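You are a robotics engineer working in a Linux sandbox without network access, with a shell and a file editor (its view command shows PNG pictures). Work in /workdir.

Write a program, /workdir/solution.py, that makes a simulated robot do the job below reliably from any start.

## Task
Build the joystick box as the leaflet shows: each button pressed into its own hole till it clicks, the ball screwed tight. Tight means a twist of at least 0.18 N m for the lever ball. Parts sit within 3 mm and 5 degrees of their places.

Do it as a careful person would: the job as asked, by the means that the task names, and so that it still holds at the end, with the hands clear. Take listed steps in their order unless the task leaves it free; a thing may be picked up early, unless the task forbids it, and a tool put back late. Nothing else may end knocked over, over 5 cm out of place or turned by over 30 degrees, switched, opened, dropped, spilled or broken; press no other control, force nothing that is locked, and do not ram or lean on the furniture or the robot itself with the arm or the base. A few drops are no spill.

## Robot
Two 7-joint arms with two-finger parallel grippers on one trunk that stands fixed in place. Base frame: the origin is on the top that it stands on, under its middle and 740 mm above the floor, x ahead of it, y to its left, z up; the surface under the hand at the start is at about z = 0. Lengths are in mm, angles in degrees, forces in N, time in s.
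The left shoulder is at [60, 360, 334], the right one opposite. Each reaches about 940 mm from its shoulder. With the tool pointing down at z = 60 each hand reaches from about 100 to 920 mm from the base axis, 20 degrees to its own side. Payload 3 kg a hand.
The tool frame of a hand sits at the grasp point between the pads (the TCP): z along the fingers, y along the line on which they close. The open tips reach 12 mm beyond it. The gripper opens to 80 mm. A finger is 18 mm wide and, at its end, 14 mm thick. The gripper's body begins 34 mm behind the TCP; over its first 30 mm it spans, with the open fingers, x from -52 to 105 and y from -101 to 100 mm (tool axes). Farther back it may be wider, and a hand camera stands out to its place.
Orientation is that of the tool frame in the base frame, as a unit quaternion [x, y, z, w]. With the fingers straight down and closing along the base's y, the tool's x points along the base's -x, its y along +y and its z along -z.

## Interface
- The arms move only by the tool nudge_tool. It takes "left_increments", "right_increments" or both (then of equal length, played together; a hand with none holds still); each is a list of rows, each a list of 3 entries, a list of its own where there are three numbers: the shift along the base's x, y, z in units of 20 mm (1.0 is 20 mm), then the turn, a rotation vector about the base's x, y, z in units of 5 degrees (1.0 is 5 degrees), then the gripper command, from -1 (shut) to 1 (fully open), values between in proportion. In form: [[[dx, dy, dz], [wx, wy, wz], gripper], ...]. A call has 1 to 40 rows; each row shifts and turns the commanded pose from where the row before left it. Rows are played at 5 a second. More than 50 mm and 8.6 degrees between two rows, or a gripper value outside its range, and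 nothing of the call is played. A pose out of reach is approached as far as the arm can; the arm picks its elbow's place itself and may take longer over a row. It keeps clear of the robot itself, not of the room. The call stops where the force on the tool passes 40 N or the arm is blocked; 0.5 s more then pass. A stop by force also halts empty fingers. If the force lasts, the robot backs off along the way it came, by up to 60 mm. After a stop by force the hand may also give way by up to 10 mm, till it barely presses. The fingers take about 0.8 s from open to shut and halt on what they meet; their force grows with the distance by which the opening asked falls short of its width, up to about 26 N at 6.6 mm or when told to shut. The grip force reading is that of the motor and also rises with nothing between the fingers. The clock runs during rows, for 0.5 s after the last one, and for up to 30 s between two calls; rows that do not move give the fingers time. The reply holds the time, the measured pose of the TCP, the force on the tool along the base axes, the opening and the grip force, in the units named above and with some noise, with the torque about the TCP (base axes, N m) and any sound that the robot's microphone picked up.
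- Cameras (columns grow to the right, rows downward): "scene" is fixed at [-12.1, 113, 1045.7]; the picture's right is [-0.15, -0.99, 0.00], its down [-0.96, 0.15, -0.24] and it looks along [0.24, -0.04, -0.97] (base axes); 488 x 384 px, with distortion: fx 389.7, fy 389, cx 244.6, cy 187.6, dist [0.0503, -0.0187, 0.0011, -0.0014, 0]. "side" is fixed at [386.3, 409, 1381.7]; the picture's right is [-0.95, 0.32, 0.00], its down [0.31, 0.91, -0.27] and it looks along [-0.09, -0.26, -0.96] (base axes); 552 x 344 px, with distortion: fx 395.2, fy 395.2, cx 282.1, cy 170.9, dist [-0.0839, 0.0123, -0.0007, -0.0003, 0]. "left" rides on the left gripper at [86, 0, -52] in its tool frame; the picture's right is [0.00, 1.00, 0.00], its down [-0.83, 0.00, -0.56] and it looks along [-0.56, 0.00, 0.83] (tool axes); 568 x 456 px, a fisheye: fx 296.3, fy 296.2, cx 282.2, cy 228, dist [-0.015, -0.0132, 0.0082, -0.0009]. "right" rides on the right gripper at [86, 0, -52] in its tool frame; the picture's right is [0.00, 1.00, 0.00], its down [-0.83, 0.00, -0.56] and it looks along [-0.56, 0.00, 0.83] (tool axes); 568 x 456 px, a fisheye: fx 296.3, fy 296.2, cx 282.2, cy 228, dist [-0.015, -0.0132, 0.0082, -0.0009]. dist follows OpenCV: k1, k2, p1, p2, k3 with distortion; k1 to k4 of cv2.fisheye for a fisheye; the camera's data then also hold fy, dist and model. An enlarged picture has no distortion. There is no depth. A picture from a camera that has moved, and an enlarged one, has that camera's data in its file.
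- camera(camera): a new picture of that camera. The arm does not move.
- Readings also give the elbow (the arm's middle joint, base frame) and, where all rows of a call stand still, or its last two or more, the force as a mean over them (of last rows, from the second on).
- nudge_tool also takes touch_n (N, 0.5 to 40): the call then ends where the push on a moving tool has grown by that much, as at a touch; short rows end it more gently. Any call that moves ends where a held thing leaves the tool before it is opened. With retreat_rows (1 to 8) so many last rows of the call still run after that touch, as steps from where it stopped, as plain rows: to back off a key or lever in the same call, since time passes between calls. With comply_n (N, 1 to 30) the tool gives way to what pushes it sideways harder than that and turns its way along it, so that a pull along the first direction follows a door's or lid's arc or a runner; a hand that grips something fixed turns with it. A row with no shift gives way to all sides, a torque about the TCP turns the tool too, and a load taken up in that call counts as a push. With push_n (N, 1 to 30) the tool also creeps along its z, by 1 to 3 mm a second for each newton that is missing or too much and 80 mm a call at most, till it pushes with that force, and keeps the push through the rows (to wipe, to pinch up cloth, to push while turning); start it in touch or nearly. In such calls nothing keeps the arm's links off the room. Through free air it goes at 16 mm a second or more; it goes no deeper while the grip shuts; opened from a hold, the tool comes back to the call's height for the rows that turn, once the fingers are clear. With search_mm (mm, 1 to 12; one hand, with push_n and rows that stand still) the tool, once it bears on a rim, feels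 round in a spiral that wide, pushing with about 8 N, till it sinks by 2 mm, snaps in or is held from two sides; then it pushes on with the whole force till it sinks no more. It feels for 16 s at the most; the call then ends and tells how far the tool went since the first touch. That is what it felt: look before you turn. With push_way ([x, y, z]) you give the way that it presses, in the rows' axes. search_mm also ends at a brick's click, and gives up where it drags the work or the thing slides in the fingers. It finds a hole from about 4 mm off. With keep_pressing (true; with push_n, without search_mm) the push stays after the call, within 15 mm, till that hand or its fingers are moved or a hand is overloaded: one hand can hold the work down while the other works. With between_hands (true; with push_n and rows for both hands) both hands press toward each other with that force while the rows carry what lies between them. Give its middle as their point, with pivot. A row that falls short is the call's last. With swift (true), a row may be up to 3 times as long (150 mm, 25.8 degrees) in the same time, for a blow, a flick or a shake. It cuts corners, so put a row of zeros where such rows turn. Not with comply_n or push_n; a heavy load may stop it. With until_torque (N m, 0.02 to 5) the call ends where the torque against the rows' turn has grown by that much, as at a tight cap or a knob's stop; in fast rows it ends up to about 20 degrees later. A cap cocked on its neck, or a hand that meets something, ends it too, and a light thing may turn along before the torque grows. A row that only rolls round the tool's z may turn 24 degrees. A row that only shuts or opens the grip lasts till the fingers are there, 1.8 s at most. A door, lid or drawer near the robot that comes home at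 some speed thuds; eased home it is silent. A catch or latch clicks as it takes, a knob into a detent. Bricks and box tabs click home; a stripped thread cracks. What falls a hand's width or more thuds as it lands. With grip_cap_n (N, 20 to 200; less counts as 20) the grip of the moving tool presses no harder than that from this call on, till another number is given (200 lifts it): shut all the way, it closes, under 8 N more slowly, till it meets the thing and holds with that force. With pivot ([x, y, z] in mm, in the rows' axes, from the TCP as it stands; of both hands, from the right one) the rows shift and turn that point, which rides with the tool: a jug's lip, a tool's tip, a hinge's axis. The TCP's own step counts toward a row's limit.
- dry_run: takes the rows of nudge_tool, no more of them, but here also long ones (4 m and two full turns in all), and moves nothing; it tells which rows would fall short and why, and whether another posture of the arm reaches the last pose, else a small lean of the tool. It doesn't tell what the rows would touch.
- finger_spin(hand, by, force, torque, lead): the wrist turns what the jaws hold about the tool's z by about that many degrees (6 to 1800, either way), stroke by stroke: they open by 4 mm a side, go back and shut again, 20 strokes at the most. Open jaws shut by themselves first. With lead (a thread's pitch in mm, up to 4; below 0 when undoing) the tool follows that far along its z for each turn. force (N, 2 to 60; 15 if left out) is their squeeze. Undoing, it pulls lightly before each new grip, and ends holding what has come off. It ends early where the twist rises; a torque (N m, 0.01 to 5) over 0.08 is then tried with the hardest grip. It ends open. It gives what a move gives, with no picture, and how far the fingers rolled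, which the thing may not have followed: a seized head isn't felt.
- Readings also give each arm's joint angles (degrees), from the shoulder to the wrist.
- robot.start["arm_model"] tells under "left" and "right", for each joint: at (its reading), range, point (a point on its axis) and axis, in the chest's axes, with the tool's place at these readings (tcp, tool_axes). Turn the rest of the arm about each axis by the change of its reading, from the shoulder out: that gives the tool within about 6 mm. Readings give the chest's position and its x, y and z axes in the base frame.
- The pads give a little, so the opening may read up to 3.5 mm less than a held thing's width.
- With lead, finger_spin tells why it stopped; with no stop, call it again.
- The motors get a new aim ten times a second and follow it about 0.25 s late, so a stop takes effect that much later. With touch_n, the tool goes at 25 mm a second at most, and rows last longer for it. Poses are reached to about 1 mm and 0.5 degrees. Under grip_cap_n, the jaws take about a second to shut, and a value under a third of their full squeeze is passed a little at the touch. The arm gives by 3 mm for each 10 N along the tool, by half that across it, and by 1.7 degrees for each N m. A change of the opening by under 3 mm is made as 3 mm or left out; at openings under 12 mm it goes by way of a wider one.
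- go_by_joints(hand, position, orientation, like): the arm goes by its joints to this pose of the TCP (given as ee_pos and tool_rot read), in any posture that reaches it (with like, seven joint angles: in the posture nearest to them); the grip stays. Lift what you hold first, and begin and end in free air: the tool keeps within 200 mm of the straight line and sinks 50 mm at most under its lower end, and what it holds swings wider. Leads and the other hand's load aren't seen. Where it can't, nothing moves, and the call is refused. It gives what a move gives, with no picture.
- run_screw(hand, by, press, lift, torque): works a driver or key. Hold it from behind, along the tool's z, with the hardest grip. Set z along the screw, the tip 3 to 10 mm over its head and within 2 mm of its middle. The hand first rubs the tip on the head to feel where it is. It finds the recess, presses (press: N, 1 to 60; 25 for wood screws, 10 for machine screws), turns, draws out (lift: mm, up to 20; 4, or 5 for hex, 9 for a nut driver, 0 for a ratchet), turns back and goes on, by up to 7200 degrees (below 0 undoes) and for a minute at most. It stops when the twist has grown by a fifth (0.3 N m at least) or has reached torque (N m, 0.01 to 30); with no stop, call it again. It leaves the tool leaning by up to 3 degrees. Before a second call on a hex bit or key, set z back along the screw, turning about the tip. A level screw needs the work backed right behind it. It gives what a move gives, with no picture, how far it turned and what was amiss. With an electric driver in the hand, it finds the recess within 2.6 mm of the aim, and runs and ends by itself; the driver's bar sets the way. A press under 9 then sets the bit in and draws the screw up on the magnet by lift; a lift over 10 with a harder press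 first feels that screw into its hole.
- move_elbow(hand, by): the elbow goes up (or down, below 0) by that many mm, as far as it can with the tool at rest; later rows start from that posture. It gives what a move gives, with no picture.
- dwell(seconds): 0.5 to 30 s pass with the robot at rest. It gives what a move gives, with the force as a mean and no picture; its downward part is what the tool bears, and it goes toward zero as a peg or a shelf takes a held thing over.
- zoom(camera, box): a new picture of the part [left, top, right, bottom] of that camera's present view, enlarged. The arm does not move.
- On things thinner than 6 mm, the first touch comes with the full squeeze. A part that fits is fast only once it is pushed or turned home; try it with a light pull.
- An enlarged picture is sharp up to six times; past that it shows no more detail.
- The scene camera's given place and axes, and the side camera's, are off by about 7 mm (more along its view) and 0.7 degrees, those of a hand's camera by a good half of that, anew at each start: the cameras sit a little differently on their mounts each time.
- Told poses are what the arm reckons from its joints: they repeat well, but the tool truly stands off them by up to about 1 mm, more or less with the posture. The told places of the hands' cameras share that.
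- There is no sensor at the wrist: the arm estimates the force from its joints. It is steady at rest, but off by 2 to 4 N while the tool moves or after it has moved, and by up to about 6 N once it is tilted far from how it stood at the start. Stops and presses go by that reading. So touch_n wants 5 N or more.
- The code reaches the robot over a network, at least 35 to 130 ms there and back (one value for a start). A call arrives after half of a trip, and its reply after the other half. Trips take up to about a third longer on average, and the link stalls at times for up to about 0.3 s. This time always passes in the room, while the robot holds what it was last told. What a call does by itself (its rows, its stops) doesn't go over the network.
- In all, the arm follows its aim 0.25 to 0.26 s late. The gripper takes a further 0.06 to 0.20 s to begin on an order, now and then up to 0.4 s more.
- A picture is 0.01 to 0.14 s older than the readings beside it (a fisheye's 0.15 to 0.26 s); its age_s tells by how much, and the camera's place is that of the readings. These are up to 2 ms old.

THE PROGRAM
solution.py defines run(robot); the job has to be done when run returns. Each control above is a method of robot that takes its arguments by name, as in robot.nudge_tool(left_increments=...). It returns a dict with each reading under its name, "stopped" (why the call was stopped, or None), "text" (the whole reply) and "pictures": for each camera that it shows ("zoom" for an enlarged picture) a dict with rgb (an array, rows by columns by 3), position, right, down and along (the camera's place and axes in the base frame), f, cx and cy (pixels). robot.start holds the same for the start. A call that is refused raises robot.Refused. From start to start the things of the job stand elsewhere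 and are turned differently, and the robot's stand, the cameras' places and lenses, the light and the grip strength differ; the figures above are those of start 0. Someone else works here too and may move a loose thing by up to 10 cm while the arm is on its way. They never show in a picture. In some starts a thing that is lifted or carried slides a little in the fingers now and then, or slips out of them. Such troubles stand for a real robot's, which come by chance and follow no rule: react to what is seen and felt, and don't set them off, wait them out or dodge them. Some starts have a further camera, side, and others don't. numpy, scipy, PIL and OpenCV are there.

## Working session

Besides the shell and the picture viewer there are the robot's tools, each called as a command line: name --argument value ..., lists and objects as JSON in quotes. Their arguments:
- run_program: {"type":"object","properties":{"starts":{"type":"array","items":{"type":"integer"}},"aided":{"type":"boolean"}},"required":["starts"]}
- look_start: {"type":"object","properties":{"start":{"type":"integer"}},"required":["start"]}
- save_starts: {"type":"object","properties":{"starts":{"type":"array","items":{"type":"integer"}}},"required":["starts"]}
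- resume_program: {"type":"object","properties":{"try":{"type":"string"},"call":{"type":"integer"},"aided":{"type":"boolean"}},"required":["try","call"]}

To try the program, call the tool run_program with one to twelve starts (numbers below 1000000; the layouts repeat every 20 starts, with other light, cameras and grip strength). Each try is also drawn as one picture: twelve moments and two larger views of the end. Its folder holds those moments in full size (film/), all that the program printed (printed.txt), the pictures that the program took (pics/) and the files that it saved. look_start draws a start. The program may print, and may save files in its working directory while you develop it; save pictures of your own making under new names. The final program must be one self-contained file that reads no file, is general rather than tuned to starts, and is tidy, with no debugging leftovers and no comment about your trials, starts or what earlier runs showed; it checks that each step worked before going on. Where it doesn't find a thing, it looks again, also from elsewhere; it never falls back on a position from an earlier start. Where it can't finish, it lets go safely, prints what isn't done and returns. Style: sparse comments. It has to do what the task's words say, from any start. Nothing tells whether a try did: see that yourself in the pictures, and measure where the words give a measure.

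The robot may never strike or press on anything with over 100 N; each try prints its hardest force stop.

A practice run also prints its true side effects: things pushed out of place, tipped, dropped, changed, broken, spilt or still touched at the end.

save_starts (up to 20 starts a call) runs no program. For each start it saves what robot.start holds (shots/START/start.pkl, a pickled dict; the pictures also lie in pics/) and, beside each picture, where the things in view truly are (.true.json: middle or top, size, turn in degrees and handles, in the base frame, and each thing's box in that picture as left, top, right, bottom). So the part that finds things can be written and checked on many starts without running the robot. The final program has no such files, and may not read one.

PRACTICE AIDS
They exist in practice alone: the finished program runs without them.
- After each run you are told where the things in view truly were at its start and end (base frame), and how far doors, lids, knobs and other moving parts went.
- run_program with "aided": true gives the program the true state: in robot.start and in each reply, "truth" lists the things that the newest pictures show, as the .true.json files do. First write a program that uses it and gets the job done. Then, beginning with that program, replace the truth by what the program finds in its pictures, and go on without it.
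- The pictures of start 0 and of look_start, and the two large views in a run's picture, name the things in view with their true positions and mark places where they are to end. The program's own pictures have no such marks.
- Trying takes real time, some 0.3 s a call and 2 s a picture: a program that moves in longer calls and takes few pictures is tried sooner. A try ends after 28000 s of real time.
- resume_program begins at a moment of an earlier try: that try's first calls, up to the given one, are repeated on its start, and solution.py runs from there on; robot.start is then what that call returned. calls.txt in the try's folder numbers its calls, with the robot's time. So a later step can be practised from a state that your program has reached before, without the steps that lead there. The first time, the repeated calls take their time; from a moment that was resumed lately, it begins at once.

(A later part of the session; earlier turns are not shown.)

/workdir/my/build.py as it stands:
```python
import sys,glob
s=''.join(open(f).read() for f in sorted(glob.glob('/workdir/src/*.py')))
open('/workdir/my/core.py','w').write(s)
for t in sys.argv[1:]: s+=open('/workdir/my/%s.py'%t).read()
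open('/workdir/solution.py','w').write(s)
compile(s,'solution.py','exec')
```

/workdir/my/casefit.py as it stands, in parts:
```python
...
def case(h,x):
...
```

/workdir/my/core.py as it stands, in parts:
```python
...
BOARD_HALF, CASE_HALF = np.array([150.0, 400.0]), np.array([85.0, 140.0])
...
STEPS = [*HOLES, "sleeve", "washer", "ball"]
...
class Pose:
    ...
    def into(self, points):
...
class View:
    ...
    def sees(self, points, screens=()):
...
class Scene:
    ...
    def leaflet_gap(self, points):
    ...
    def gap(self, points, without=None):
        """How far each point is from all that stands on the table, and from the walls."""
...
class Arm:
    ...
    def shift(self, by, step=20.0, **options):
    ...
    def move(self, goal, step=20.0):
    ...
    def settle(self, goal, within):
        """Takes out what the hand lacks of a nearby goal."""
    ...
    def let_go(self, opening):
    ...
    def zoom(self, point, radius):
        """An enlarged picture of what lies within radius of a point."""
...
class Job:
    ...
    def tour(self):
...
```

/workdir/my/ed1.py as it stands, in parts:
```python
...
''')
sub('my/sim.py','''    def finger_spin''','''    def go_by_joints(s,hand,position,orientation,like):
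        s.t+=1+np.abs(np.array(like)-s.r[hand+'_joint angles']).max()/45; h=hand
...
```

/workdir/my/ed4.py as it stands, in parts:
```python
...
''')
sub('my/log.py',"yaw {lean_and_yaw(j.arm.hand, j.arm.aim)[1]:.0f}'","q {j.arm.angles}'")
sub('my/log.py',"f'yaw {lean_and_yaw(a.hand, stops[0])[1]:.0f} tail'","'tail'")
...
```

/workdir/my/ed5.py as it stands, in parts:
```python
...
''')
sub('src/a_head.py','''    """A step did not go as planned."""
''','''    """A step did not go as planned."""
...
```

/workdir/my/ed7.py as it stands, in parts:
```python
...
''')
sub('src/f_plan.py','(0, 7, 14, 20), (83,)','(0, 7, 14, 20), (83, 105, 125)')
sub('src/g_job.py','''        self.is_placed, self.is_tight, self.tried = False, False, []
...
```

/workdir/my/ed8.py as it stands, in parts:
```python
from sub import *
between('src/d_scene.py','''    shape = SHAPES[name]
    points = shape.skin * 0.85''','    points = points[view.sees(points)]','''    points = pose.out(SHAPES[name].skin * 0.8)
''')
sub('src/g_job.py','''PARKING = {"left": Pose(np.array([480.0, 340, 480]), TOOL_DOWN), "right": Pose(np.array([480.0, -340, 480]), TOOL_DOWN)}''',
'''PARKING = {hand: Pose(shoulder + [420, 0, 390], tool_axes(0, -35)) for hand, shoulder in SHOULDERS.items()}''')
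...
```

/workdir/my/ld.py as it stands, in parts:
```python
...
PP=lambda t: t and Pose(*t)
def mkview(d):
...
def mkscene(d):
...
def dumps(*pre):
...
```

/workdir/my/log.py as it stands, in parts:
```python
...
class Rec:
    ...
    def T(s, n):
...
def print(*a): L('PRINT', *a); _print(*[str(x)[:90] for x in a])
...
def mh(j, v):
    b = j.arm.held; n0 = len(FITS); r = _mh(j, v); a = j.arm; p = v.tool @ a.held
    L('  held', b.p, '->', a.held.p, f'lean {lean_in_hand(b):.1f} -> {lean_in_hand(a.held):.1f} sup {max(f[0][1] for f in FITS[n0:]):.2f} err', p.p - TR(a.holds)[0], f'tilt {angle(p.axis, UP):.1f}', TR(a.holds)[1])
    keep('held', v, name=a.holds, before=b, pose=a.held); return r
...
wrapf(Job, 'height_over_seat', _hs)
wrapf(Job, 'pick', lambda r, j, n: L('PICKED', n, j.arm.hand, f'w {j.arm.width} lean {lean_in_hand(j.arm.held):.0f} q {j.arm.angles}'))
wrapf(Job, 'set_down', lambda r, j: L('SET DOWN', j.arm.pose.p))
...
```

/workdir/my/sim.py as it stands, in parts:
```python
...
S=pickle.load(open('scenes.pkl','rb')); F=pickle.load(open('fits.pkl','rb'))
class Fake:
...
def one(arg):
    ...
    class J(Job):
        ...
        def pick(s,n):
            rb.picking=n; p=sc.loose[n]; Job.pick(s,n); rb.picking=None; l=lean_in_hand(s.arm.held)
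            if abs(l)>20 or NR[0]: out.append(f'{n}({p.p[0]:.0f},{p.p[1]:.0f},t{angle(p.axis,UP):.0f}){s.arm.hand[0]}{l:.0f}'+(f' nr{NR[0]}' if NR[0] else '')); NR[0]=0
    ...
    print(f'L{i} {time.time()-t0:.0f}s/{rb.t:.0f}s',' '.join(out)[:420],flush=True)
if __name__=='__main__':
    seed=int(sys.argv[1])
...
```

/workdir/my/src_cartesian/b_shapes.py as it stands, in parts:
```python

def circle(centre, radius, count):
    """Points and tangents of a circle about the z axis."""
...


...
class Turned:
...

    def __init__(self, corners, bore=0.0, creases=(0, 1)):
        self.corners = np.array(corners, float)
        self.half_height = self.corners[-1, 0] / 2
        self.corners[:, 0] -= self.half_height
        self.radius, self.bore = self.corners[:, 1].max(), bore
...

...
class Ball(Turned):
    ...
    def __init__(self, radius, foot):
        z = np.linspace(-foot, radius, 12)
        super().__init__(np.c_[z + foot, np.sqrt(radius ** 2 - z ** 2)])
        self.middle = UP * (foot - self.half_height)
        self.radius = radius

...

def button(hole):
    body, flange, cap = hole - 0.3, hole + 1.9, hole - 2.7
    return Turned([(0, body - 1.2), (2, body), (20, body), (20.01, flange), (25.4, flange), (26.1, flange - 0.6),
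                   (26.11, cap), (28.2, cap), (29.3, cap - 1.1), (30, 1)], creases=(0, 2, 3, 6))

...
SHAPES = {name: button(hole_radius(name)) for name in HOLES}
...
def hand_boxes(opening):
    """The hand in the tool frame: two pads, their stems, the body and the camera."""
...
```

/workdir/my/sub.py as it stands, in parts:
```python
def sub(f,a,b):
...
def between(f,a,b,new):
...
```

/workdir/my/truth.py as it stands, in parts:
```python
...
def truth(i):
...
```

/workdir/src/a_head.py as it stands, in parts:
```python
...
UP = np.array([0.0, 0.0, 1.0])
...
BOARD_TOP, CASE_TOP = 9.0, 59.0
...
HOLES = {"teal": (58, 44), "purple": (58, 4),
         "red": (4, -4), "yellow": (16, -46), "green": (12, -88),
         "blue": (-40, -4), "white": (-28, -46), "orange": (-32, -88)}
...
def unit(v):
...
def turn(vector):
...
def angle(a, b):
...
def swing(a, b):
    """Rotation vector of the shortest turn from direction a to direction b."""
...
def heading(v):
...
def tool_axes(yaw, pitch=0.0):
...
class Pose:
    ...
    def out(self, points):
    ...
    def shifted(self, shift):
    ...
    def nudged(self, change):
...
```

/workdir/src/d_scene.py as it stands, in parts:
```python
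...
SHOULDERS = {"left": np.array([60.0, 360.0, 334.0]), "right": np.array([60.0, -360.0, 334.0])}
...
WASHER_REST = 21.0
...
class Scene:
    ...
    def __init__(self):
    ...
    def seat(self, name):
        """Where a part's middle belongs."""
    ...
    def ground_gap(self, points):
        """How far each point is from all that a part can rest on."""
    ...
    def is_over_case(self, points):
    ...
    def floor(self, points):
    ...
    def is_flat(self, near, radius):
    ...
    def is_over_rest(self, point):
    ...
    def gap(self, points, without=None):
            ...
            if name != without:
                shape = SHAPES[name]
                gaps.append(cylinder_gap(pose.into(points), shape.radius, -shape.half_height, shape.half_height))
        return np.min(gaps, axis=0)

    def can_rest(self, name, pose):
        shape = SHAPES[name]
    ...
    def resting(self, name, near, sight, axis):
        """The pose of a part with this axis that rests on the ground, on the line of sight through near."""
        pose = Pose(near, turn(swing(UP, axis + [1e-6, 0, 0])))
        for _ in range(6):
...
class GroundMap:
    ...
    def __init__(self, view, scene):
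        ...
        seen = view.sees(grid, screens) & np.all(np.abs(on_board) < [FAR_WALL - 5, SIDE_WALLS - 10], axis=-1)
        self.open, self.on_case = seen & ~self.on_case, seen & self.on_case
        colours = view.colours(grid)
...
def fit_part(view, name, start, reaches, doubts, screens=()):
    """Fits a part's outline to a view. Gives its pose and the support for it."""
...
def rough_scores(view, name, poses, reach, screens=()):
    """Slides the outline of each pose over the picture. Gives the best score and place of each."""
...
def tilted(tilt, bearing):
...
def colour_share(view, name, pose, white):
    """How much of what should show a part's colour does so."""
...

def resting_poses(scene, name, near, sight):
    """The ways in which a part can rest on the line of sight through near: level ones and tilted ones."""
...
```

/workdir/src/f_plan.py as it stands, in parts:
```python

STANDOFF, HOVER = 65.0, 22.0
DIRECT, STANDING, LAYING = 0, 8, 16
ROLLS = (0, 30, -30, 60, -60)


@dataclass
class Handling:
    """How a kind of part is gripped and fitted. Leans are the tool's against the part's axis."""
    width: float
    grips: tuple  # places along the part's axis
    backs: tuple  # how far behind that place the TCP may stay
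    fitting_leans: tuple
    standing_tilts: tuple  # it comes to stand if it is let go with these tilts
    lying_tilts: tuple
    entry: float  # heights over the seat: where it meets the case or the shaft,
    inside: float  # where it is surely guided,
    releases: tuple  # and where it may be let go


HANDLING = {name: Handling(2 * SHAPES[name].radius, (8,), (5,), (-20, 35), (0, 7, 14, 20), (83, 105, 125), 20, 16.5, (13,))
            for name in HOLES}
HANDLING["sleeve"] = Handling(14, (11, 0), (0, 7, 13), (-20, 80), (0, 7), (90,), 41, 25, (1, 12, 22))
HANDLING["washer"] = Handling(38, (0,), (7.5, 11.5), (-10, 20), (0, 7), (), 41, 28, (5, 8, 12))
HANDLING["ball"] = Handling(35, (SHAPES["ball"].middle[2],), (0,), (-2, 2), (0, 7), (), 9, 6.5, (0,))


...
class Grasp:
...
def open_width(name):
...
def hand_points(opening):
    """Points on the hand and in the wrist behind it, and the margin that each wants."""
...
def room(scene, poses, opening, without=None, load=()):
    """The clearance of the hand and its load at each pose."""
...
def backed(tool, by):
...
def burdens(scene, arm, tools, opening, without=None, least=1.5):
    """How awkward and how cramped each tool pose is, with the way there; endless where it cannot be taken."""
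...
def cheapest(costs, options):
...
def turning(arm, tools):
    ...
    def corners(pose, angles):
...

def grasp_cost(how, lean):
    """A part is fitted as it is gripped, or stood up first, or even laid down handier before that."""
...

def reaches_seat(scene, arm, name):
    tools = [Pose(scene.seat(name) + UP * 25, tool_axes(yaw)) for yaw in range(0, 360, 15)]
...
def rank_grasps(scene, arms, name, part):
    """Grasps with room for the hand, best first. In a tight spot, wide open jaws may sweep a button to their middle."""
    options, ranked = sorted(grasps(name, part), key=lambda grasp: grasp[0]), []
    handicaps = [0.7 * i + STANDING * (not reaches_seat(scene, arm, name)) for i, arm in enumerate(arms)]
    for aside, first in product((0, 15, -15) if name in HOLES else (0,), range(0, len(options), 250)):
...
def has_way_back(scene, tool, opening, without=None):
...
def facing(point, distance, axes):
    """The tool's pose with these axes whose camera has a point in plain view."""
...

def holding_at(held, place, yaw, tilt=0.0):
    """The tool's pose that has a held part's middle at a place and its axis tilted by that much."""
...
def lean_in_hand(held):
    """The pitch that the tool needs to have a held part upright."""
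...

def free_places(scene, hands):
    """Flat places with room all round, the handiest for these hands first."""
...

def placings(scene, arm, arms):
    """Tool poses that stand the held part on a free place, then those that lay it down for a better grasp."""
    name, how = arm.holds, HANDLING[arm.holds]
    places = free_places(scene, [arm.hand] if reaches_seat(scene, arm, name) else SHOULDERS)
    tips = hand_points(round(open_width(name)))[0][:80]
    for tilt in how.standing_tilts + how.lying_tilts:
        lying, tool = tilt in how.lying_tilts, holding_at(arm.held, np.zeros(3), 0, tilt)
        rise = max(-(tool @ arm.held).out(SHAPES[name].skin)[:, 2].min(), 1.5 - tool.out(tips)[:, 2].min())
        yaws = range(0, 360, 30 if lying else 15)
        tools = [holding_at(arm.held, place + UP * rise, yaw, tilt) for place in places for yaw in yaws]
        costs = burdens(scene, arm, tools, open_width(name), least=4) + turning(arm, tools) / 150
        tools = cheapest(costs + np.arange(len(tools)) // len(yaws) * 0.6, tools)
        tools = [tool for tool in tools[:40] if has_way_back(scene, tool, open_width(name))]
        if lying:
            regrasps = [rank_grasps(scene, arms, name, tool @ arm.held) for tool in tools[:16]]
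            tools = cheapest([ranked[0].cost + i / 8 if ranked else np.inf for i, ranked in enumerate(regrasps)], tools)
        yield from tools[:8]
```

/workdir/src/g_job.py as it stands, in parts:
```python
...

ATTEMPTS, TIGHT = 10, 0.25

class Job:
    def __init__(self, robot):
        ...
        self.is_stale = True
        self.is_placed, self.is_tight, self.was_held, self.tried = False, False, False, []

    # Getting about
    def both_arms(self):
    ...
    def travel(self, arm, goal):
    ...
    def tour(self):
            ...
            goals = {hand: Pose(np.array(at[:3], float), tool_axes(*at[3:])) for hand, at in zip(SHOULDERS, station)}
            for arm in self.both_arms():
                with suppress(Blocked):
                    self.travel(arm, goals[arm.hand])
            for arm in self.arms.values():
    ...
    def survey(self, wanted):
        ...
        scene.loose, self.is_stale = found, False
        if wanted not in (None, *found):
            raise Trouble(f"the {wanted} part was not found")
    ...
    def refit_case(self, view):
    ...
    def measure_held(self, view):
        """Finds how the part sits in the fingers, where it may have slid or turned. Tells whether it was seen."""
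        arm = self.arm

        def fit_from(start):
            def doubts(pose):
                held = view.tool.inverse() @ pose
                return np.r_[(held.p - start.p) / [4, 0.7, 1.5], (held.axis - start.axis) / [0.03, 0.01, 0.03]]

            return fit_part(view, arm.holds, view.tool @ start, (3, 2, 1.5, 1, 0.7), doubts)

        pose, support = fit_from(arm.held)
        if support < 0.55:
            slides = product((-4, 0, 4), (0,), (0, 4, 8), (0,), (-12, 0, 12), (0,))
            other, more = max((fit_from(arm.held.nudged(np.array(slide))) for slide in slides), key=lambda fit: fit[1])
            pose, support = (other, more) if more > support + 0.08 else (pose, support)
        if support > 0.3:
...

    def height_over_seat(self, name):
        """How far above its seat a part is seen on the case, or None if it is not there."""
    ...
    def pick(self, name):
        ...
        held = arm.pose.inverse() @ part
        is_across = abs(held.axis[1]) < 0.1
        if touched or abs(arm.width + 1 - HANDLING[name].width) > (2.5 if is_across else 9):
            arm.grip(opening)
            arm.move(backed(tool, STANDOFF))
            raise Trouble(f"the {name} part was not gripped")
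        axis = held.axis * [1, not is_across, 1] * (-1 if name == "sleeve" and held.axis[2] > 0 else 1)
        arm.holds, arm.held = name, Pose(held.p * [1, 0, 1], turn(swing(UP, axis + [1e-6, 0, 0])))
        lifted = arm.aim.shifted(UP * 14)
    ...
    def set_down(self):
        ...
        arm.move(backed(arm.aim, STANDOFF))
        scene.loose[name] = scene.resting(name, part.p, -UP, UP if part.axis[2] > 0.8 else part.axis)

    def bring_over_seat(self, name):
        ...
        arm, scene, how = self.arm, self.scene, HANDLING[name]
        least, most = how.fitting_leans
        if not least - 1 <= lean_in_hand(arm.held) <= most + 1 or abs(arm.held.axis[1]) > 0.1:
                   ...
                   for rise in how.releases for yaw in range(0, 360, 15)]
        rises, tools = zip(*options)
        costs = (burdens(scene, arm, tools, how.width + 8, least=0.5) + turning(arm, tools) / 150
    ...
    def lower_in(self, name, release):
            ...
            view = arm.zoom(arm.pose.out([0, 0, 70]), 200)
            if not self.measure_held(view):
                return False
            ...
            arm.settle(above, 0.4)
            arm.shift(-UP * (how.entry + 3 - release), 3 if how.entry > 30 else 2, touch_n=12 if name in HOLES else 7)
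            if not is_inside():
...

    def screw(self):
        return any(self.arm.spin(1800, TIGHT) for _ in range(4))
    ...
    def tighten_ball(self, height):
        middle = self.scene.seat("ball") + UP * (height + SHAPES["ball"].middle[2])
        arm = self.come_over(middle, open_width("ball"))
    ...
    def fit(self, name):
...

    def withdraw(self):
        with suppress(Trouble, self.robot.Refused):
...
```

View /tmp/a.png

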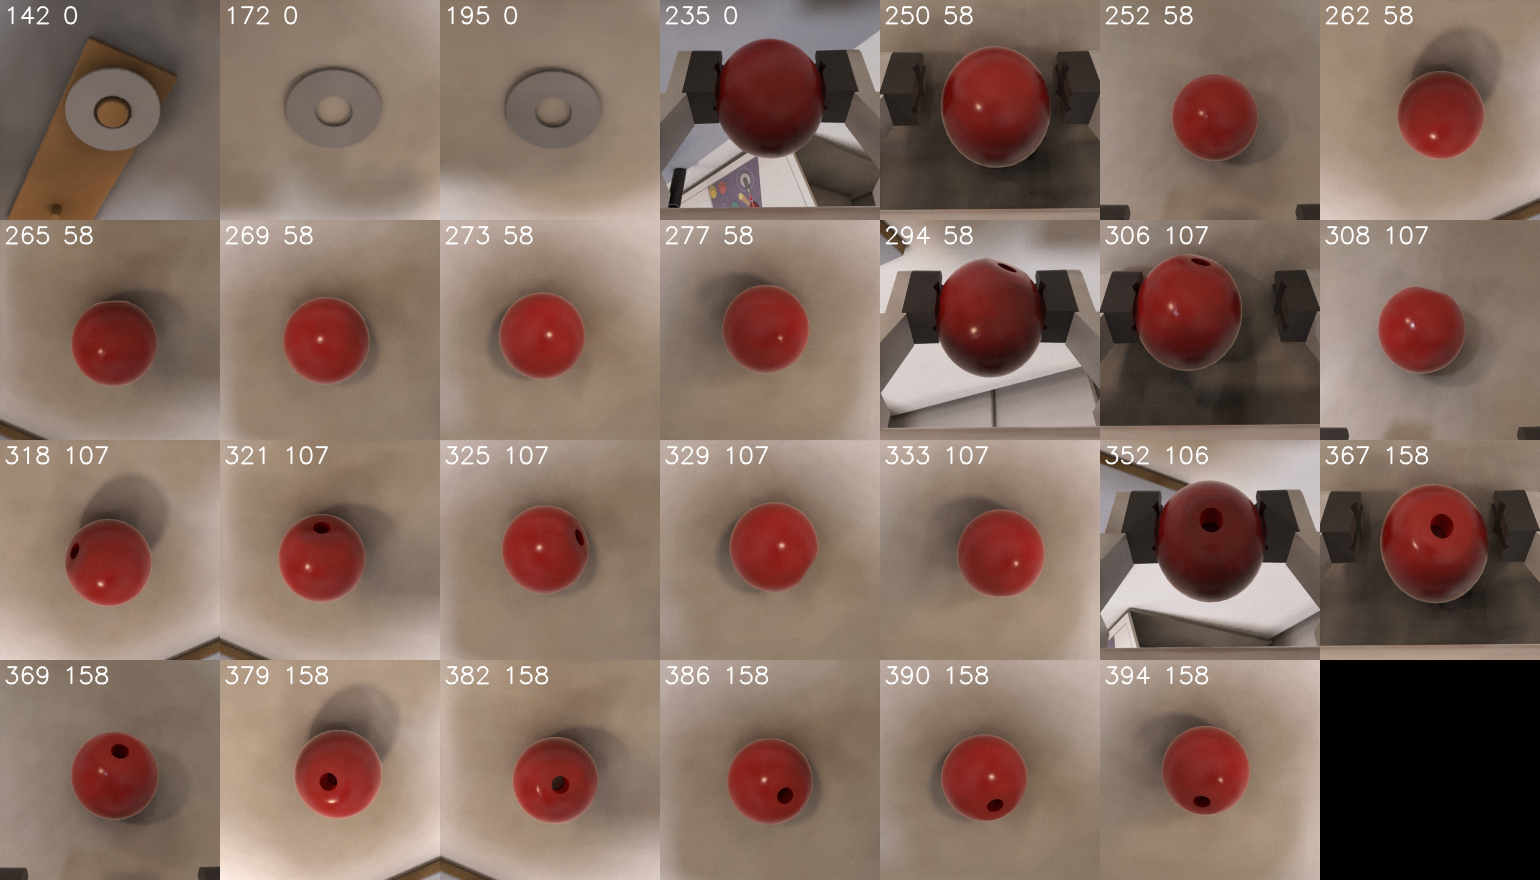

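```bash
cd /workdir/my && cp -r ../src src_ctx6
cat > ed9.py <<'EOF'
from sub import *
# ---- shapes
sub('src/b_shapes.py','''    def __init__(self, corners, bore=0.0, creases=(0, 1)):
        self.corners = np.array(corners, float)
        self.half_height = self.corners[-1, 0] / 2
''','''    def __init__(self, corners, bore=0.0, creases=(0, 1), middle=None):
        self.corners = np.array(corners, float)
        self.half_height = middle or self.corners[-1, 0] / 2
''')
between('src/b_shapes.py','''        super().__init__(np.c_[z + foot''','\n\ndef button(','''        super().__init__(np.c_[z + foot, np.sqrt(radius ** 2 - z ** 2)], middle=foot)
        self.radius = radius

    def contours(self, eye):
        back = self.radius ** 2 / np.linalg.norm(eye)
        ring = circle(UP * back, np.sqrt(self.radius ** 2 - back ** 2), 90)
        ring = (ring.reshape(-1, 3) @ turn(swing(UP, eye)).T).reshape(-1, 6)
        return [ring[ring[:, 2] > -self.half_height]]
''')
sub('src/a_head.py','''def circle(centre''','''def pose_along(place, axis):
    return Pose(place, turn(swing(UP, axis + [1e-6, 0, 0])))


def circle(centre''')
# ---- scene
sub('src/d_scene.py',"pose = Pose(near, turn(swing(UP, axis + [1e-6, 0, 0])))","pose = pose_along(near, axis)")
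sub('src/d_scene.py','''        shape = SHAPES[name]
        if abs(pose.axis[2]) > 0.999:
''','''        shape = SHAPES[name]
        if name == "ball":
            return abs(self.ground_gap(pose.p) - shape.radius) < 5
        if abs(pose.axis[2]) > 0.999:
''')
sub('src/d_scene.py','''        self.open, self.on_case = seen''','''        for name in set(scene.fitted) & set(HOLES):
            seen &= np.linalg.norm((grid - scene.seat(name))[..., :2], axis=-1) > SHAPES[name].radius
        self.open, self.on_case = seen''')
between('src/d_scene.py','def resting_poses(',None,'''def find_ball_axis(view, middle, screens=()):
    """The axis of the ball, if the dark hole in its foot shows."""
    slants = np.array([(bearing, tilt) for tilt in range(0, 70, 3) for bearing in range(0, 360, 3)])
    frames = turn(swing(UP, view.eye.p - middle)) @ Rotation.from_euler("ZY", slants, degrees=True).as_matrix()
    rings = np.vstack([circle(UP * SHAPES["ball"].half_height, radius, 12)[:, :3] for radius in (1.8, 4.8)])
    points = middle + rings @ frames.transpose(0, 2, 1)
    colours = view.colours(points)
    hole, around = np.split(np.sort(colours[..., 0].reshape(-1, 2, 12)), 2, axis=1)
    is_red = (colours[:, 12:, 0] > 1.2 * colours[:, 12:, 1]).mean(1) > 0.8
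    contrast = (1 - hole[:, 0, -3] / (around[:, 0, 1] + 0.02)) * (is_red & view.sees(points, screens).all(1))
    best = contrast > max(0.22, 0.8 * contrast.max())
    return -unit(frames[best, :, 2].mean(0)) if best.any() else None


def resting_poses(scene, name, near, sight):
    """The ways in which a part can rest on the line of sight through near: level ones and tilted ones."""
    shape = SHAPES[name]
    if name == "ball":
        return [scene.resting(name, near, sight, UP)], []
    flat = scene.is_flat(near, shape.radius + 15)
    bases = [scene.floor(near)] if flat or scene.is_over_case(near) else [0, BOARD_TOP]
    if name == "washer" and (scene.rest is None or scene.is_over_rest(near)):
        bases = [WASHER_REST] + bases
    level = [Pose(near + sight / sight[2] * (base + shape.half_height - near[2]), turn([flip, 0, 0]))
             for base in bases for flip in ((0, 180) if name in HOLES else (0,))]
    tilts = {"washer": [], "sleeve": [90]}.get(name, [83])
    if not flat:
        tilts += {"washer": [12, 24], "sleeve": [72]}.get(name, [22, 65, 105, 158])
        tilts += [10, 45, 135] * bool(scene.is_over_case(near))
    return level, [scene.resting(name, near, sight, tilted(tilt, bearing))
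                   for tilt in tilts for bearing in range(0, 360, 12)]


def examine(view, scene, name, near, white, reach=9, like=None):
    """The pose of a loose part that lies about at near, and the support for it."""
    shape = SHAPES[name]
    level, leaning = ([like], []) if like else resting_poses(scene, name, near, unit(near - view.eye.p))
    starts = [pose for _, pose in rough_scores(view, name, level, reach, scene.screens())]
    starts += [pose for _, pose in rough_scores(view, name, leaning, reach, scene.screens())[:4]]
    fits = [(0, starts[0])]
    for start in starts:
        is_level, flat = abs(start.axis[2]) > 0.999, scene.is_flat(start.p, shape.radius + 4)

        def doubts(pose):
            if name == "ball":
                return np.r_[scene.ground_gap(pose.p) - shape.radius + 1, (pose.axis - start.axis) / 0.005]
            if is_level:
                return np.r_[(pose.p[2] - start.p[2]) / 0.3, (pose.axis - start.axis) / 0.005]
            return np.r_[scene.ground_gap(pose.out(shape.skin)).min() / 0.3,
                         (pose.axis - start.axis) / [0.2, 0.2, 0.01 if flat else 0.1]]

        pose, support = fit_part(view, name, start, (2.5, 2, 1.5, 1, 0.7), doubts, scene.screens())
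        support *= min(1, 0.5 + colour_share(view, name, pose, white))
        if scene.can_rest(name, pose):
            fits.append((support + (0.025 + 0.025 * pose.axis[2] if is_level else 0), pose))
    support, pose = max(fits, key=lambda fit: fit[0])
    axis = find_ball_axis(view, pose.p) if name == "ball" else None
    return pose if axis is None else pose_along(pose.p, axis), support
''')
# ---- plan
between('src/f_plan.py','STANDOFF, HOVER','\n\n@dataclass\nclass Grasp','''STANDOFF, HOVER = 65.0, 22.0
REGRASP = 8
ROLLS = (0, 30, -30, 60, -60)
LEANS = range(-25, 51, 5)  # that the hand can take close to the table
UPS_IN_HAND = np.array([UP @ tool_axes(0, lean) for lean in LEANS])


@dataclass
class Handling:
    """How a kind of part is gripped and fitted."""
    width: float
    grips: tuple  # places along the part's axis
    backs: tuple  # how far behind that place the TCP may stay
    fitting_leans: tuple  # of the tool against the part's axis
    standing_tilt: float  # it comes to stand if it is let go with no more than this
    entry: float  # heights over the seat: where it meets the case or the lever,
    inside: float  # where it is surely guided,
    releases: tuple  # and where it may be let go


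HANDLING = {name: Handling(2 * SHAPES[name].radius, (8,), (5,), (-20, 35), 20, 20, 16.5, (13,)) for name in HOLES}
HANDLING["sleeve"] = Handling(14, (11, 0), (0, 7, 13), (-20, 80), 7, 41, 25, (1, 12, 22))
HANDLING["washer"] = Handling(38, (0,), (7.5, 11.5), (-15, 30), 60, 32, 26, (5, 8, 12))
HANDLING["ball"] = Handling(35, (0,), (0,), (-2, 2), 12, 9, 6.5, (0,))
''')
between('src/f_plan.py','def grasp_cost(','def reaches_seat(','''def lean_in_hand(axis):
    """The pitch that the tool needs to have a part upright whose axis it holds like this."""
    return np.copysign(angle(axis, -UP), axis[0])


def suits_fitting(name, axis):
    least, most = HANDLING[name].fitting_leans
    return least - 1 <= lean_in_hand(axis) <= most + 1 and abs(axis[1]) < 0.1


def settled(name, axis):
    """The axis with which a part comes to rest when it is let go."""
    tilt = angle(axis, UP)
    if tilt <= HANDLING[name].standing_tilt or name == "washer":
        return UP
    if name in HOLES:
        return -UP if tilt > 113 else tilted(83, heading(axis))
    return axis if name == "ball" else tilted(90, heading(axis))


def grasp_cost(name, axis):
    """A part is fitted as it is gripped, or stood up first, or turned over in more than one go."""
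    if suits_fitting(name, axis):
        return abs(lean_in_hand(axis)) / 12
    tilt = np.degrees(np.arccos(min(1, (UPS_IN_HAND @ axis).max())))
    rest = angle(settled(name, tilted(tilt, 0)), UP)
    return REGRASP + (3 + rest / 15 if rest > 1 else tilt / 6)


def grasps(name, part):
    """The ways to grip a part, as cost and tool pose: across its axis, or a toppled one from any side."""
    how, yaws = HANDLING[name], np.arange(0, 360, 7.5)
    for axis in (part.axis, -part.axis) if name == "sleeve" else (part.axis,):
        across = unit(np.cross(UP, axis + [1e-4, 0, 0]))
        frame = np.c_[np.cross(across, axis), across, axis]
        for lean in range(-160, 161, 5):
            cost = grasp_cost(name, UP @ tool_axes(0, lean))
            for axes in frame @ turn(np.outer(yaws, UP)) @ tool_axes(0, lean):
                if axes[2, 2] < -0.55 and abs(axes[2, 1]) < 0.36:
                    for (i, grip), (j, back) in product(enumerate(how.grips), enumerate(how.backs)):
                        yield cost + 6 * abs(axes[2, 1]) + i + j, Pose(part.p + axis * grip - axes[:, 2] * back, axes)
    if name != "washer" and angle(part.axis, UP) > 45:
        for yaw, lean in product(yaws[::2], LEANS):
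            axes = tool_axes(yaw, lean)
            cost = max(2 * REGRASP, grasp_cost(name, part.axis @ axes))
            for back in (5, 8):
                yield cost + back / 2, Pose(part.p - axes[:, 2] * back, axes)


''')
sub('src/f_plan.py','0.7 * i + STANDING * (not','0.7 * i + REGRASP * (not')
between('src/f_plan.py','def holding_at(','def free_places(','''def holding_at(held, place, axes):
    """The tool's pose with these axes that has the middle of a held part at a place."""
    return Pose(place - axes @ held.p, axes)


def uprighted(held, axes):
    """The tool's axes nearest to these that have a held part upright."""
    return turn(swing(axes @ held.axis, UP)) @ axes


''')
between('src/f_plan.py','def placings(',None,'''def placings(scene, arm, arms):
    """Tool poses that put the held part on a free place: as upright as can be, and handy for the next grasp."""
    name, held, opening = arm.holds, arm.held, open_width(arm.holds)
    places = free_places(scene, [arm.hand] if reaches_seat(scene, arm, name) else SHOULDERS)

    def drawback(lean):
        axis = tool_axes(0, lean) @ held.axis
        return angle(settled(name, axis), UP) + angle(settled(name, axis), axis) / 2 + abs(lean) / 10

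    for lean in sorted(LEANS, key=drawback):
        tool = holding_at(held, np.zeros(3), tool_axes(0, lean))
        tips = tool.out(hand_points(round(opening))[0][:80])
        rise = max(-(tool @ held).out(SHAPES[name].skin)[:, 2].min(), 1.5 - tips[:, 2].min())
        stands = settled(name, tool.R @ held.axis)[2] > 0.999
        yaws = range(0, 360, 15 if stands else 30)
        tools = [holding_at(held, place + UP * rise, tool_axes(yaw, lean)) for place in places for yaw in yaws]
        costs = burdens(scene, arm, tools, opening, least=4) + turning(arm, tools) / 150
        tools = cheapest(costs + np.arange(len(tools)) // len(yaws) * 0.6, tools)
        tools = [tool for tool in tools[:40] if has_way_back(scene, tool, opening)]
        if not stands:
            regrasps = [rank_grasps(scene, arms, name, laid(scene, name, tool @ held)) for tool in tools[:16]]
            tools = cheapest([ranked[0].cost + i / 8 if ranked else np.inf for i, ranked in enumerate(regrasps)], tools)
        yield from tools[:8]


def laid(scene, name, pose):
    return scene.resting(name, pose.p, -UP, settled(name, pose.axis))
''')
# ---- job
J='src/g_job.py'
sub(J,"ATTEMPTS, TIGHT = 10, 0.25","ATTEMPTS, TIGHT = 16, 0.25")
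sub(J,"        self.is_placed, self.is_tight, self.was_held, self.tried = False, False, False, []\n","        self.is_placed = self.is_tight = self.was_held = self.has_rolled = False\n        self.tried = []\n")
sub(J,'''        if wanted not in (None, *found):''','''        self.has_rolled |= wanted == "ball" and self.was_held
        if wanted not in (None, *found):''')
sub(J,'''            slides = product((-4, 0, 4), (0,), (0, 4, 8), (0,), (-12, 0, 12), (0,))
            other, more = max((fit_from(arm.held.nudged(np.array(slide))) for slide in slides), key=lambda fit: fit[1])
''','''            slides = [*product((-4, 0, 4), (-4, 0, 4, 8), (-12, 0, 12)), *product((0,), (0,), range(-48, 49, 8))]
            fits = [fit_from(arm.held.nudged(np.array([x, 0, z, 0, pivot, 0]))) for x, z, pivot in slides]
            other, more = max(fits, key=lambda fit: fit[1])
''')
sub(J,'''    def height_over_seat(self''','''    def find_hole(self):
        """Shows the held ball to both cameras from all sides. A hole that does not show is under a pad."""
        arm, other = self.both_arms()
        side = np.sign(SHOULDERS[other.hand][1])
        place, axis = np.array([self.scene.case.p[0] + 40, -60 * side, 280]), None
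        for eye, roll in ((arm, None), (other, 0), (other, 100), (other, -100)):
            if eye is other:
                self.travel(arm, Pose(place, tool_axes(90 * side, -15) @ turn(UP * roll)))
                self.travel(other, facing(place, 230, tool_axes(-90 * side, -40)))
            start, screens = arm.pose @ arm.held, [(arm.pose, *box) for box in hand_boxes(arm.width)]
            view = eye.zoom(start.p, 30)
            ball = fit_part(view, "ball", start, (4, 2.5, 1.5, 1), lambda pose: (pose.p - start.p) / 2, screens)[0]
            axis = find_ball_axis(view, ball.p, screens)
            if axis is not None:
                break
        axis = np.array([0.0, 1, 0]) if axis is None else axis @ arm.pose.R
        if angle(axis, arm.held.axis) > 12:
            arm.held = pose_along(arm.held.p, axis)

    def height_over_seat(self''')
sub(J,'''        is_across = abs(held.axis[1]) < 0.1
        if touched or abs(arm.width + 1 - HANDLING[name].width) > (2.5 if is_across else 9):
''','''        is_across = abs(held.axis[1]) < 0.1
        is_sure = is_across and held.axis[2] < -0.5
        if touched or not (-2.5 if is_sure else -9) < arm.width + 1 - HANDLING[name].width < (2.5 if is_sure else 25):
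''')
sub(J,"Pose(held.p * [1, 0, 1], turn(swing(UP, axis + [1e-6, 0, 0])))","pose_along(held.p * [1, 0, 1], axis)")
sub(J,'''        scene.loose[name] = scene.resting(name, part.p, -UP, UP if part.axis[2] > 0.8 else part.axis)
''','''        scene.loose[name] = laid(scene, name, part)
        self.has_rolled = name == "ball" and scene.loose[name].axis[2] < 0.999
''')
between(J,'        least, most = how.fitting_leans','        rises, tools = zip','''        if not suits_fitting(name, arm.held.axis):
            return None
        options = [(rise, holding_at(arm.held, scene.seat(name) + UP * rise, uprighted(arm.held, tool_axes(yaw))))
                   for rise in how.releases for yaw in range(0, 360, 15)]
''')
between(J,'            if not self.measure_held(view):','            arm.shift(-UP * (how.entry + 3 - release)','''            if not (self.measure_held(view) and suits_fitting(name, arm.held.axis)):
                return False
            self.refit_case(view)
            above = holding_at(arm.held, scene.seat(name) + UP * (how.entry + 3), uprighted(arm.held, arm.aim.R))
            if room(scene, [above.shifted(-UP * (how.entry + 3 - release))], arm.width)[0] < -1:
                return False
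            arm.move(above, 10)
            arm.settle(above, 0.3)
''')
between(J,'        arm = self.arm\n        release = self.bring_over_seat(name)','    def screw(','''        arm = self.arm
        if self.has_rolled:
            self.find_hole()
        release = self.bring_over_seat(name)
        if release is not None and self.lower_in(name, release):
            self.is_placed, self.is_tight = True, name == "ball" and self.screw()
            arm.let_go(HANDLING[name].width + 8)
            arm.shift(UP * 55)
        else:
            self.set_down()
            self.has_rolled |= name == "ball" and release is not None

''')
sub(J,'UP * (height + SHAPES["ball"].middle[2])','UP * height')
between(J,'    def withdraw(','        for arm in self.both_arms():\n            with suppress(Trouble, self.robot.Refused):\n                self.park','''    def lower_and_let_go(self):
        arm = self.arm
        arm.shift(-UP * arm.pose.p[2], arm.pose.p[2] / 30, touch_n=6)
        arm.let_go(open_width(arm.holds))
        arm.move(backed(arm.aim, STANDOFF))

    def withdraw(self):
        for put_away in (self.set_down, self.lower_and_let_go):
            with suppress(Trouble, self.robot.Refused):
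                if self.arm.holds:
                    put_away()
''')
sub('my/log.py','lean_in_hand(b)','lean_in_hand(b.axis)');sub('my/log.py','lean_in_hand(a.held)','lean_in_hand(a.held.axis)');sub('my/log.py','lean_in_hand(j.arm.held)','lean_in_hand(j.arm.held.axis)');sub('my/sim.py','lean_in_hand(s.arm.held)','lean_in_hand(s.arm.held.axis)')
EOF
python3 ed9.py && python3 build.py log && cat > b1.py <<'EOF'
from ld import *
ims=[]
for e in dumps('028','027','025','024'):
    if e.get('name')!='ball' or e['kind']=='seat': continue
    v=mkview(e['view']); sc=mkscene(e); t=e['truth']['ball']
    if e['kind']=='held': start=v.tool@PP(e['pose']).shifted([0,0,-1])
    else: start=Pose(t[0]+UP*(1 if t[1]<30 else 0),np.eye(3))
    if e['kind']=='x' and t[0][2]>50: start=Pose(v.tool.p,np.eye(3))
    st=rough_scores(v,'ball',[start],4)[0][1]
    b,s=fit_part(v,'ball',st,(4,2.5,1.5,1),lambda p:(p.p-st.p)/2)
    ax=find_ball_axis(v,b.p)
    ex=examine(v,sc,'ball',t[0]+[3,-3,2],e['white'][e['hand']]) if t[0][2]<40 else None
    if e['run'][:3]=='028' or ax is not None: print(e['run'],e['n'],e['kind'],t[1],f'{s:.2f}',None if ax is None else (round(angle(ax,UP)),round(heading(ax))), ex and (round(ex[1],2),(ex[0].p-t[0]).round(1),round(angle(ex[0].axis,UP))))
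EOF
python3 b1.py
```

```text
Traceback (most recent call last):
  File "/workdir/my/ed9.py", line 19, in <module>
    sub('src/a_head.py','''def circle(centre''','''def pose_along(place, axis):
    ~~~^^^^^^^^^^^^^^^^^^^^^^^^^^^^^^^^^^^^^^^^^^^^^^^^^^^^^^^^^^^^^^^^^^^^^^^^
  File "/workdir/my/sub.py", line 2, in sub
    f='/workdir/'+f; s=open(f).read(); assert s.count(a)==1,(f,a,s.count(a)); open(f,'w').write(s.replace(a,b))
                                              ^^^^^^^^^^^^^
AssertionError: ('/workdir/src/a_head.py', 'def circle(centre', 0)
python3.13: can't open file '/workdir/my/b1.py': [Errno 2] No such file or directory
```

```bash
cd /workdir/my && cp src_ctx6/*.py ../src/ && sed -i "s#sub('src/a_head.py','''def circle(centre'''#sub('src/b_shapes.py','''def circle(centre'''#" ed9.py && python3 ed9.py && python3 build.py log; cat > b1.py <<'EOF'
from ld import *
ims=[]
for e in dumps('028','027','025','024'):
    if e.get('name')!='ball' or e['kind']=='seat': continue
    v=mkview(e['view']); sc=mkscene(e); t=e['truth']['ball']
    if e['kind']=='held': start=v.tool@PP(e['pose']).shifted([0,0,-1])
    else: start=Pose(t[0]+UP*(1 if t[1]<30 else 0),np.eye(3))
    if e['kind']=='x' and t[0][2]>50: start=Pose(v.tool.p,np.eye(3))
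    st=rough_scores(v,'ball',[start],4)[0][1]
    b,s=fit_part(v,'ball',st,(4,2.5,1.5,1),lambda p:(p.p-st.p)/2)
    ax=find_ball_axis(v,b.p)
    ex=examine(v,sc,'ball',t[0]+[3,-3,2],e['white'][e['hand']]) if t[0][2]<40 else None
    if e['run'][:3]=='028' or ax is not None or (ex and ex[1]<.75): print(e['run'],e['n'],e['kind'],t[1],f'{s:.2f}',None if ax is None else (round(angle(ax,UP)),round(heading(ax))), ex and (round(float(ex[1]),2),(ex[0].p-t[0]).round(1),round(angle(ex[0].axis,UP))))
EOF
python3 b1.py
```

```text
028_start306 229 close 0 0.91 None (0.96, array([-0.2,  0.2, -0.9]), 0)
028_start306 235 x 0 0.85 None None
028_start306 250 x 58 0.88 None (0.95, array([0. , 0.2, 0.1]), 0)
028_start306 252 x 58 0.83 None (0.89, array([-0.1,  0.4, -0.8]), 0)
028_start306 262 x 58 0.81 None (0.87, array([-0.1,  0.1, -0.6]), 0)
028_start306 265 x 58 0.83 None (0.87, array([ 0.3,  0.2, -0.7]), 0)
028_start306 269 x 58 0.87 None (0.91, array([-0.5,  0.6, -0.2]), 0)
028_start306 273 x 58 0.87 None (0.92, array([-0. ,  0.1, -0.4]), 0)
028_start306 277 x 58 0.87 None (0.92, array([-0.5,  0.7, -0.5]), 0)
028_start306 288 close 58 0.75 None (0.8, array([ 0.4,  0.5, -1. ]), 0)
028_start306 294 x 58 0.78 None None
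028_start306 306 x 107 0.87 (104, -59) (0.92, array([-0.4, -0.1,  0.1]), 104)
028_start306 308 x 107 0.73 None (0.79, array([ 0.2,  0.5, -0.3]), 0)
028_start306 318 x 107 0.86 (107, -56) (0.9, array([ 0. ,  0.4, -0.4]), 107)
028_start306 321 x 107 0.85 (108, -59) (0.9, array([ 0.6, -0. , -0.4]), 108)
028_start306 325 x 107 0.86 (106, -60) (0.91, array([0.2, 1.2, 0. ]), 106)
028_start306 329 x 107 0.78 None (0.83, array([ 0.2,  0.6, -0.3]), 0)
028_start306 333 x 107 0.80 None (0.86, array([-0.3,  0.6, -0.5]), 0)
028_start306 346 close 107 0.84 (108, -60) (0.89, array([ 0.3,  0.2, -0.8]), 108)
028_start306 352 x 106 0.82 (107, -60) None
028_start306 367 x 158 0.87 (159, -74) (0.92, array([ 0.4, -0.3,  1.2]), 159)
028_start306 369 x 158 0.86 (158, -74) (0.9, array([ 0.5, -0.1,  0.3]), 158)
028_start306 379 x 158 0.80 (159, -76) (0.85, array([ 0.5, -0.3,  0.7]), 159)
028_start306 382 x 158 0.83 (158, -67) (0.88, array([0.6, 0. , 0.6]), 158)
028_start306 386 x 158 0.86 (159, -76) (0.91, array([0.4, 0.6, 0.9]), 159)
028_start306 390 x 158 0.86 (157, -76) (0.91, array([0.2, 0.5, 0.6]), 157)
028_start306 394 x 158 0.85 (157, -75) (0.9, array([0. , 0.1, 0.6]), 157)
```

```bash
cd /workdir/my && cat > sim3.py <<'EOF'
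# planner-only recovery from random drop poses: sim3.py SEED N [kinds]
from sim import *
import collections
def sample(sc,n,rng,kind):
    sh=SHAPES[n]
    for _ in range(3000):
        if n=='ball': ax=unit(rng.normal(size=3)); ax=UP if ax[2]>.88 else ax
        elif n=='washer': ax=UP
        elif n=='sleeve': ax=tilted(90,rng.uniform(0,360))
        else: ax=[UP,-UP,tilted(83,rng.uniform(0,360)),tilted(83,rng.uniform(0,360))][rng.integers(4)]
        p=sc.board.out([rng.uniform(-230,230),rng.uniform(-450,450),0])
        if kind=='groove':
            p=sc.leaflet.out([rng.uniform(-20,-3),rng.uniform(-200,200),0])
            if n!='ball': ax=tilted(90 if n=='sleeve' else 83,rng.choice([90,-90])+rng.uniform(-10,10))
        if (kind=='case')!=bool(sc.is_over_case(p)): continue
        p[2]=sc.floor(p)+sh.radius+2; T=sc.resting(n,p,-UP,ax); P=T.out(sh.skin); g=sc.gap(P,n).min()
        if g<-.5 or abs(T.p[2]-p[2])>(22 if n in('washer',) else 8) or abs(sc.ground_gap(P).min())>.5: continue
        if kind=='near' and g>4 or kind=='groove' and sc.leaflet_gap(P).min()>2: continue
        if kind in('free','near') and not sc.is_flat(T.p,sh.radius*.6): continue
        if kind=='case' and (n in HOLES and not sc.is_flat(T.p,8) or np.any(np.abs(sc.case.into(T.p)[:2])>CASE_HALF-8)): continue
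        return T
def one(arg):
    seed,kind,names=arg; rng=np.random.default_rng(seed); i=int(rng.integers(20)); n=str(rng.choice(names))
    if kind=='groove' and n=='washer': n='ball'
    rb=Fake(i); rb.out=out=[]; rb.picking=None; sc=copy.deepcopy(S[i]); truth={r[1]:r[2] for r in F if r[0]==i}; t0=time.time()
    k=STEPS.index(n); sc.fitted=STEPS[:k]; sc.loose={m:truth[m] for m in STEPS[k+1:]}; T=sample(sc,n,rng,kind)
    if T is None: return
    sc.loose[n]=T
    class J(Job):
        def survey(s,w):
            list(islice(s.tour(),2)); s.is_stale=False
            if w and w not in sc.loose: sc.loose[w]=s.last
        def look_closely(s,n,e): s.last=e; return e
        def measure_held(s,v): return True
        def refit_case(s,v): pass
        def find_on_seat(s,n): return 0
        def find_hole(s):
            h=s.arm.held; Job.find_hole(s); s.arm.held=h
        def pick(s,n):
            rb.picking=n; Job.pick(s,n); rb.picking=None; out.append(f'{s.arm.hand[0]}{lean_in_hand(s.arm.held.axis):.0f}')
        def set_down(s):
            Job.set_down(s); p=sc.loose[n]; out.append(f'>t{angle(p.axis,UP):.0f}')
    core.fit_part=lambda v,n,st,*a:(st,1); core.find_ball_axis=lambda *a:None
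    Arm.look=lambda s:None; Arm.zoom=lambda s,*a:None
    rb.job=j=J(rb)
    for a in j.arms.values(): a.move(Pose(np.r_[a.pose.p[:2], 400], a.pose.R), 45)
    next(j.tour()); j.scene=sc; j.is_stale=False; j.has_rolled=n=='ball'; bad=0
    for _ in range(9):
        try: j.fit(n)
        except Trouble as t: out.append('**'+str(t)); j.is_stale=True; bad+=1
        if n in sc.fitted or bad>=2: break
    ok=n in sc.fitted; s=' '.join(out); q=sc.board.into(T.p)
    if not ok or '**' in s or '!!' in s or s.count('>')>3 or time.time()-t0>60: print('ok  ' if ok else 'FAIL',seed,kind,f'L{i}',n,T.p,q[:2],f't{angle(T.axis,UP):.0f} b{heading(T.axis):.0f} {time.time()-t0:.0f}s',s[:150],flush=True)
    return kind,ok
if __name__=='__main__':
    seed,N=int(sys.argv[1]),int(sys.argv[2]); kinds=sys.argv[3].split(','); names=sys.argv[4].split(',') if sys.argv[4:] else STEPS+['ball','sleeve']
    with Pool(2) as p: print(collections.Counter(p.map(one,[(seed+k,kinds[k%len(kinds)],names) for k in range(N)],1)))
EOF
time OMP_NUM_THREADS=1 timeout 570 python3 sim3.py 1000 64 free,near,groove,case
```

```text
FAIL 1002 groove L12 green [543. 182.  20.] [170.  96.] t83 b85 12s **the green part cannot be reached **the green part cannot be reached
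FAIL 1005 near L8 purple [ 150. -313.   15.] [-226. -397.] t0 b0 13s **the purple part cannot be reached **the purple part cannot be reached
FAIL 1014 groove L11 blue [546. 194.  23.] [171.  61.] t83 b-88 11s **the blue part cannot be reached **the blue part cannot be reached
FAIL 1018 groove L17 orange [495. 173.  22.] [171. 139.] t83 b84 11s **the orange part cannot be reached **the orange part cannot be reached
FAIL 1022 groove L17 teal [496.   2.  16.] [172. -32.] t83 b-97 8s **the teal part cannot be reached **the teal part cannot be reached
FAIL 1030 groove L7 yellow [535.  69.  21.] [160. -16.] t83 b-93 8s **the yellow part cannot be reached **the yellow part cannot be reached
FAIL 1034 groove L12 sleeve [ 549. -132.    7.] [ 175. -218.] t90 b83 11s **the sleeve part cannot be reached **the sleeve part cannot be reached
FAIL 1042 groove L15 green [541. 209.  19.] [167. 125.] t83 b-94 11s **the green part cannot be reached **the green part cannot be reached
FAIL 1046 groove L0 purple [546.  62.  18.] [171. -72.] t83 b-89 10s **the purple part cannot be reached **the purple part cannot be reached
FAIL 1048 free L14 washer [148. 482.   1.] [-176.  397.] t0 b0 8s **the washer part cannot be reached **the washer part cannot be reached
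FAIL 1050 groove L6 white [548. -90.  25.] [174. -74.] t83 b85 11s **the white part cannot be reached **the white part cannot be reached
ok   1049 near L18 yellow [487. 118.  27.] [112. -16.] t180 b0 73s l-165 >t180 l160 >t83 l60 >t0 l0
real	9m30.008s
user	0m0.367s
sys	0m0.032s
```

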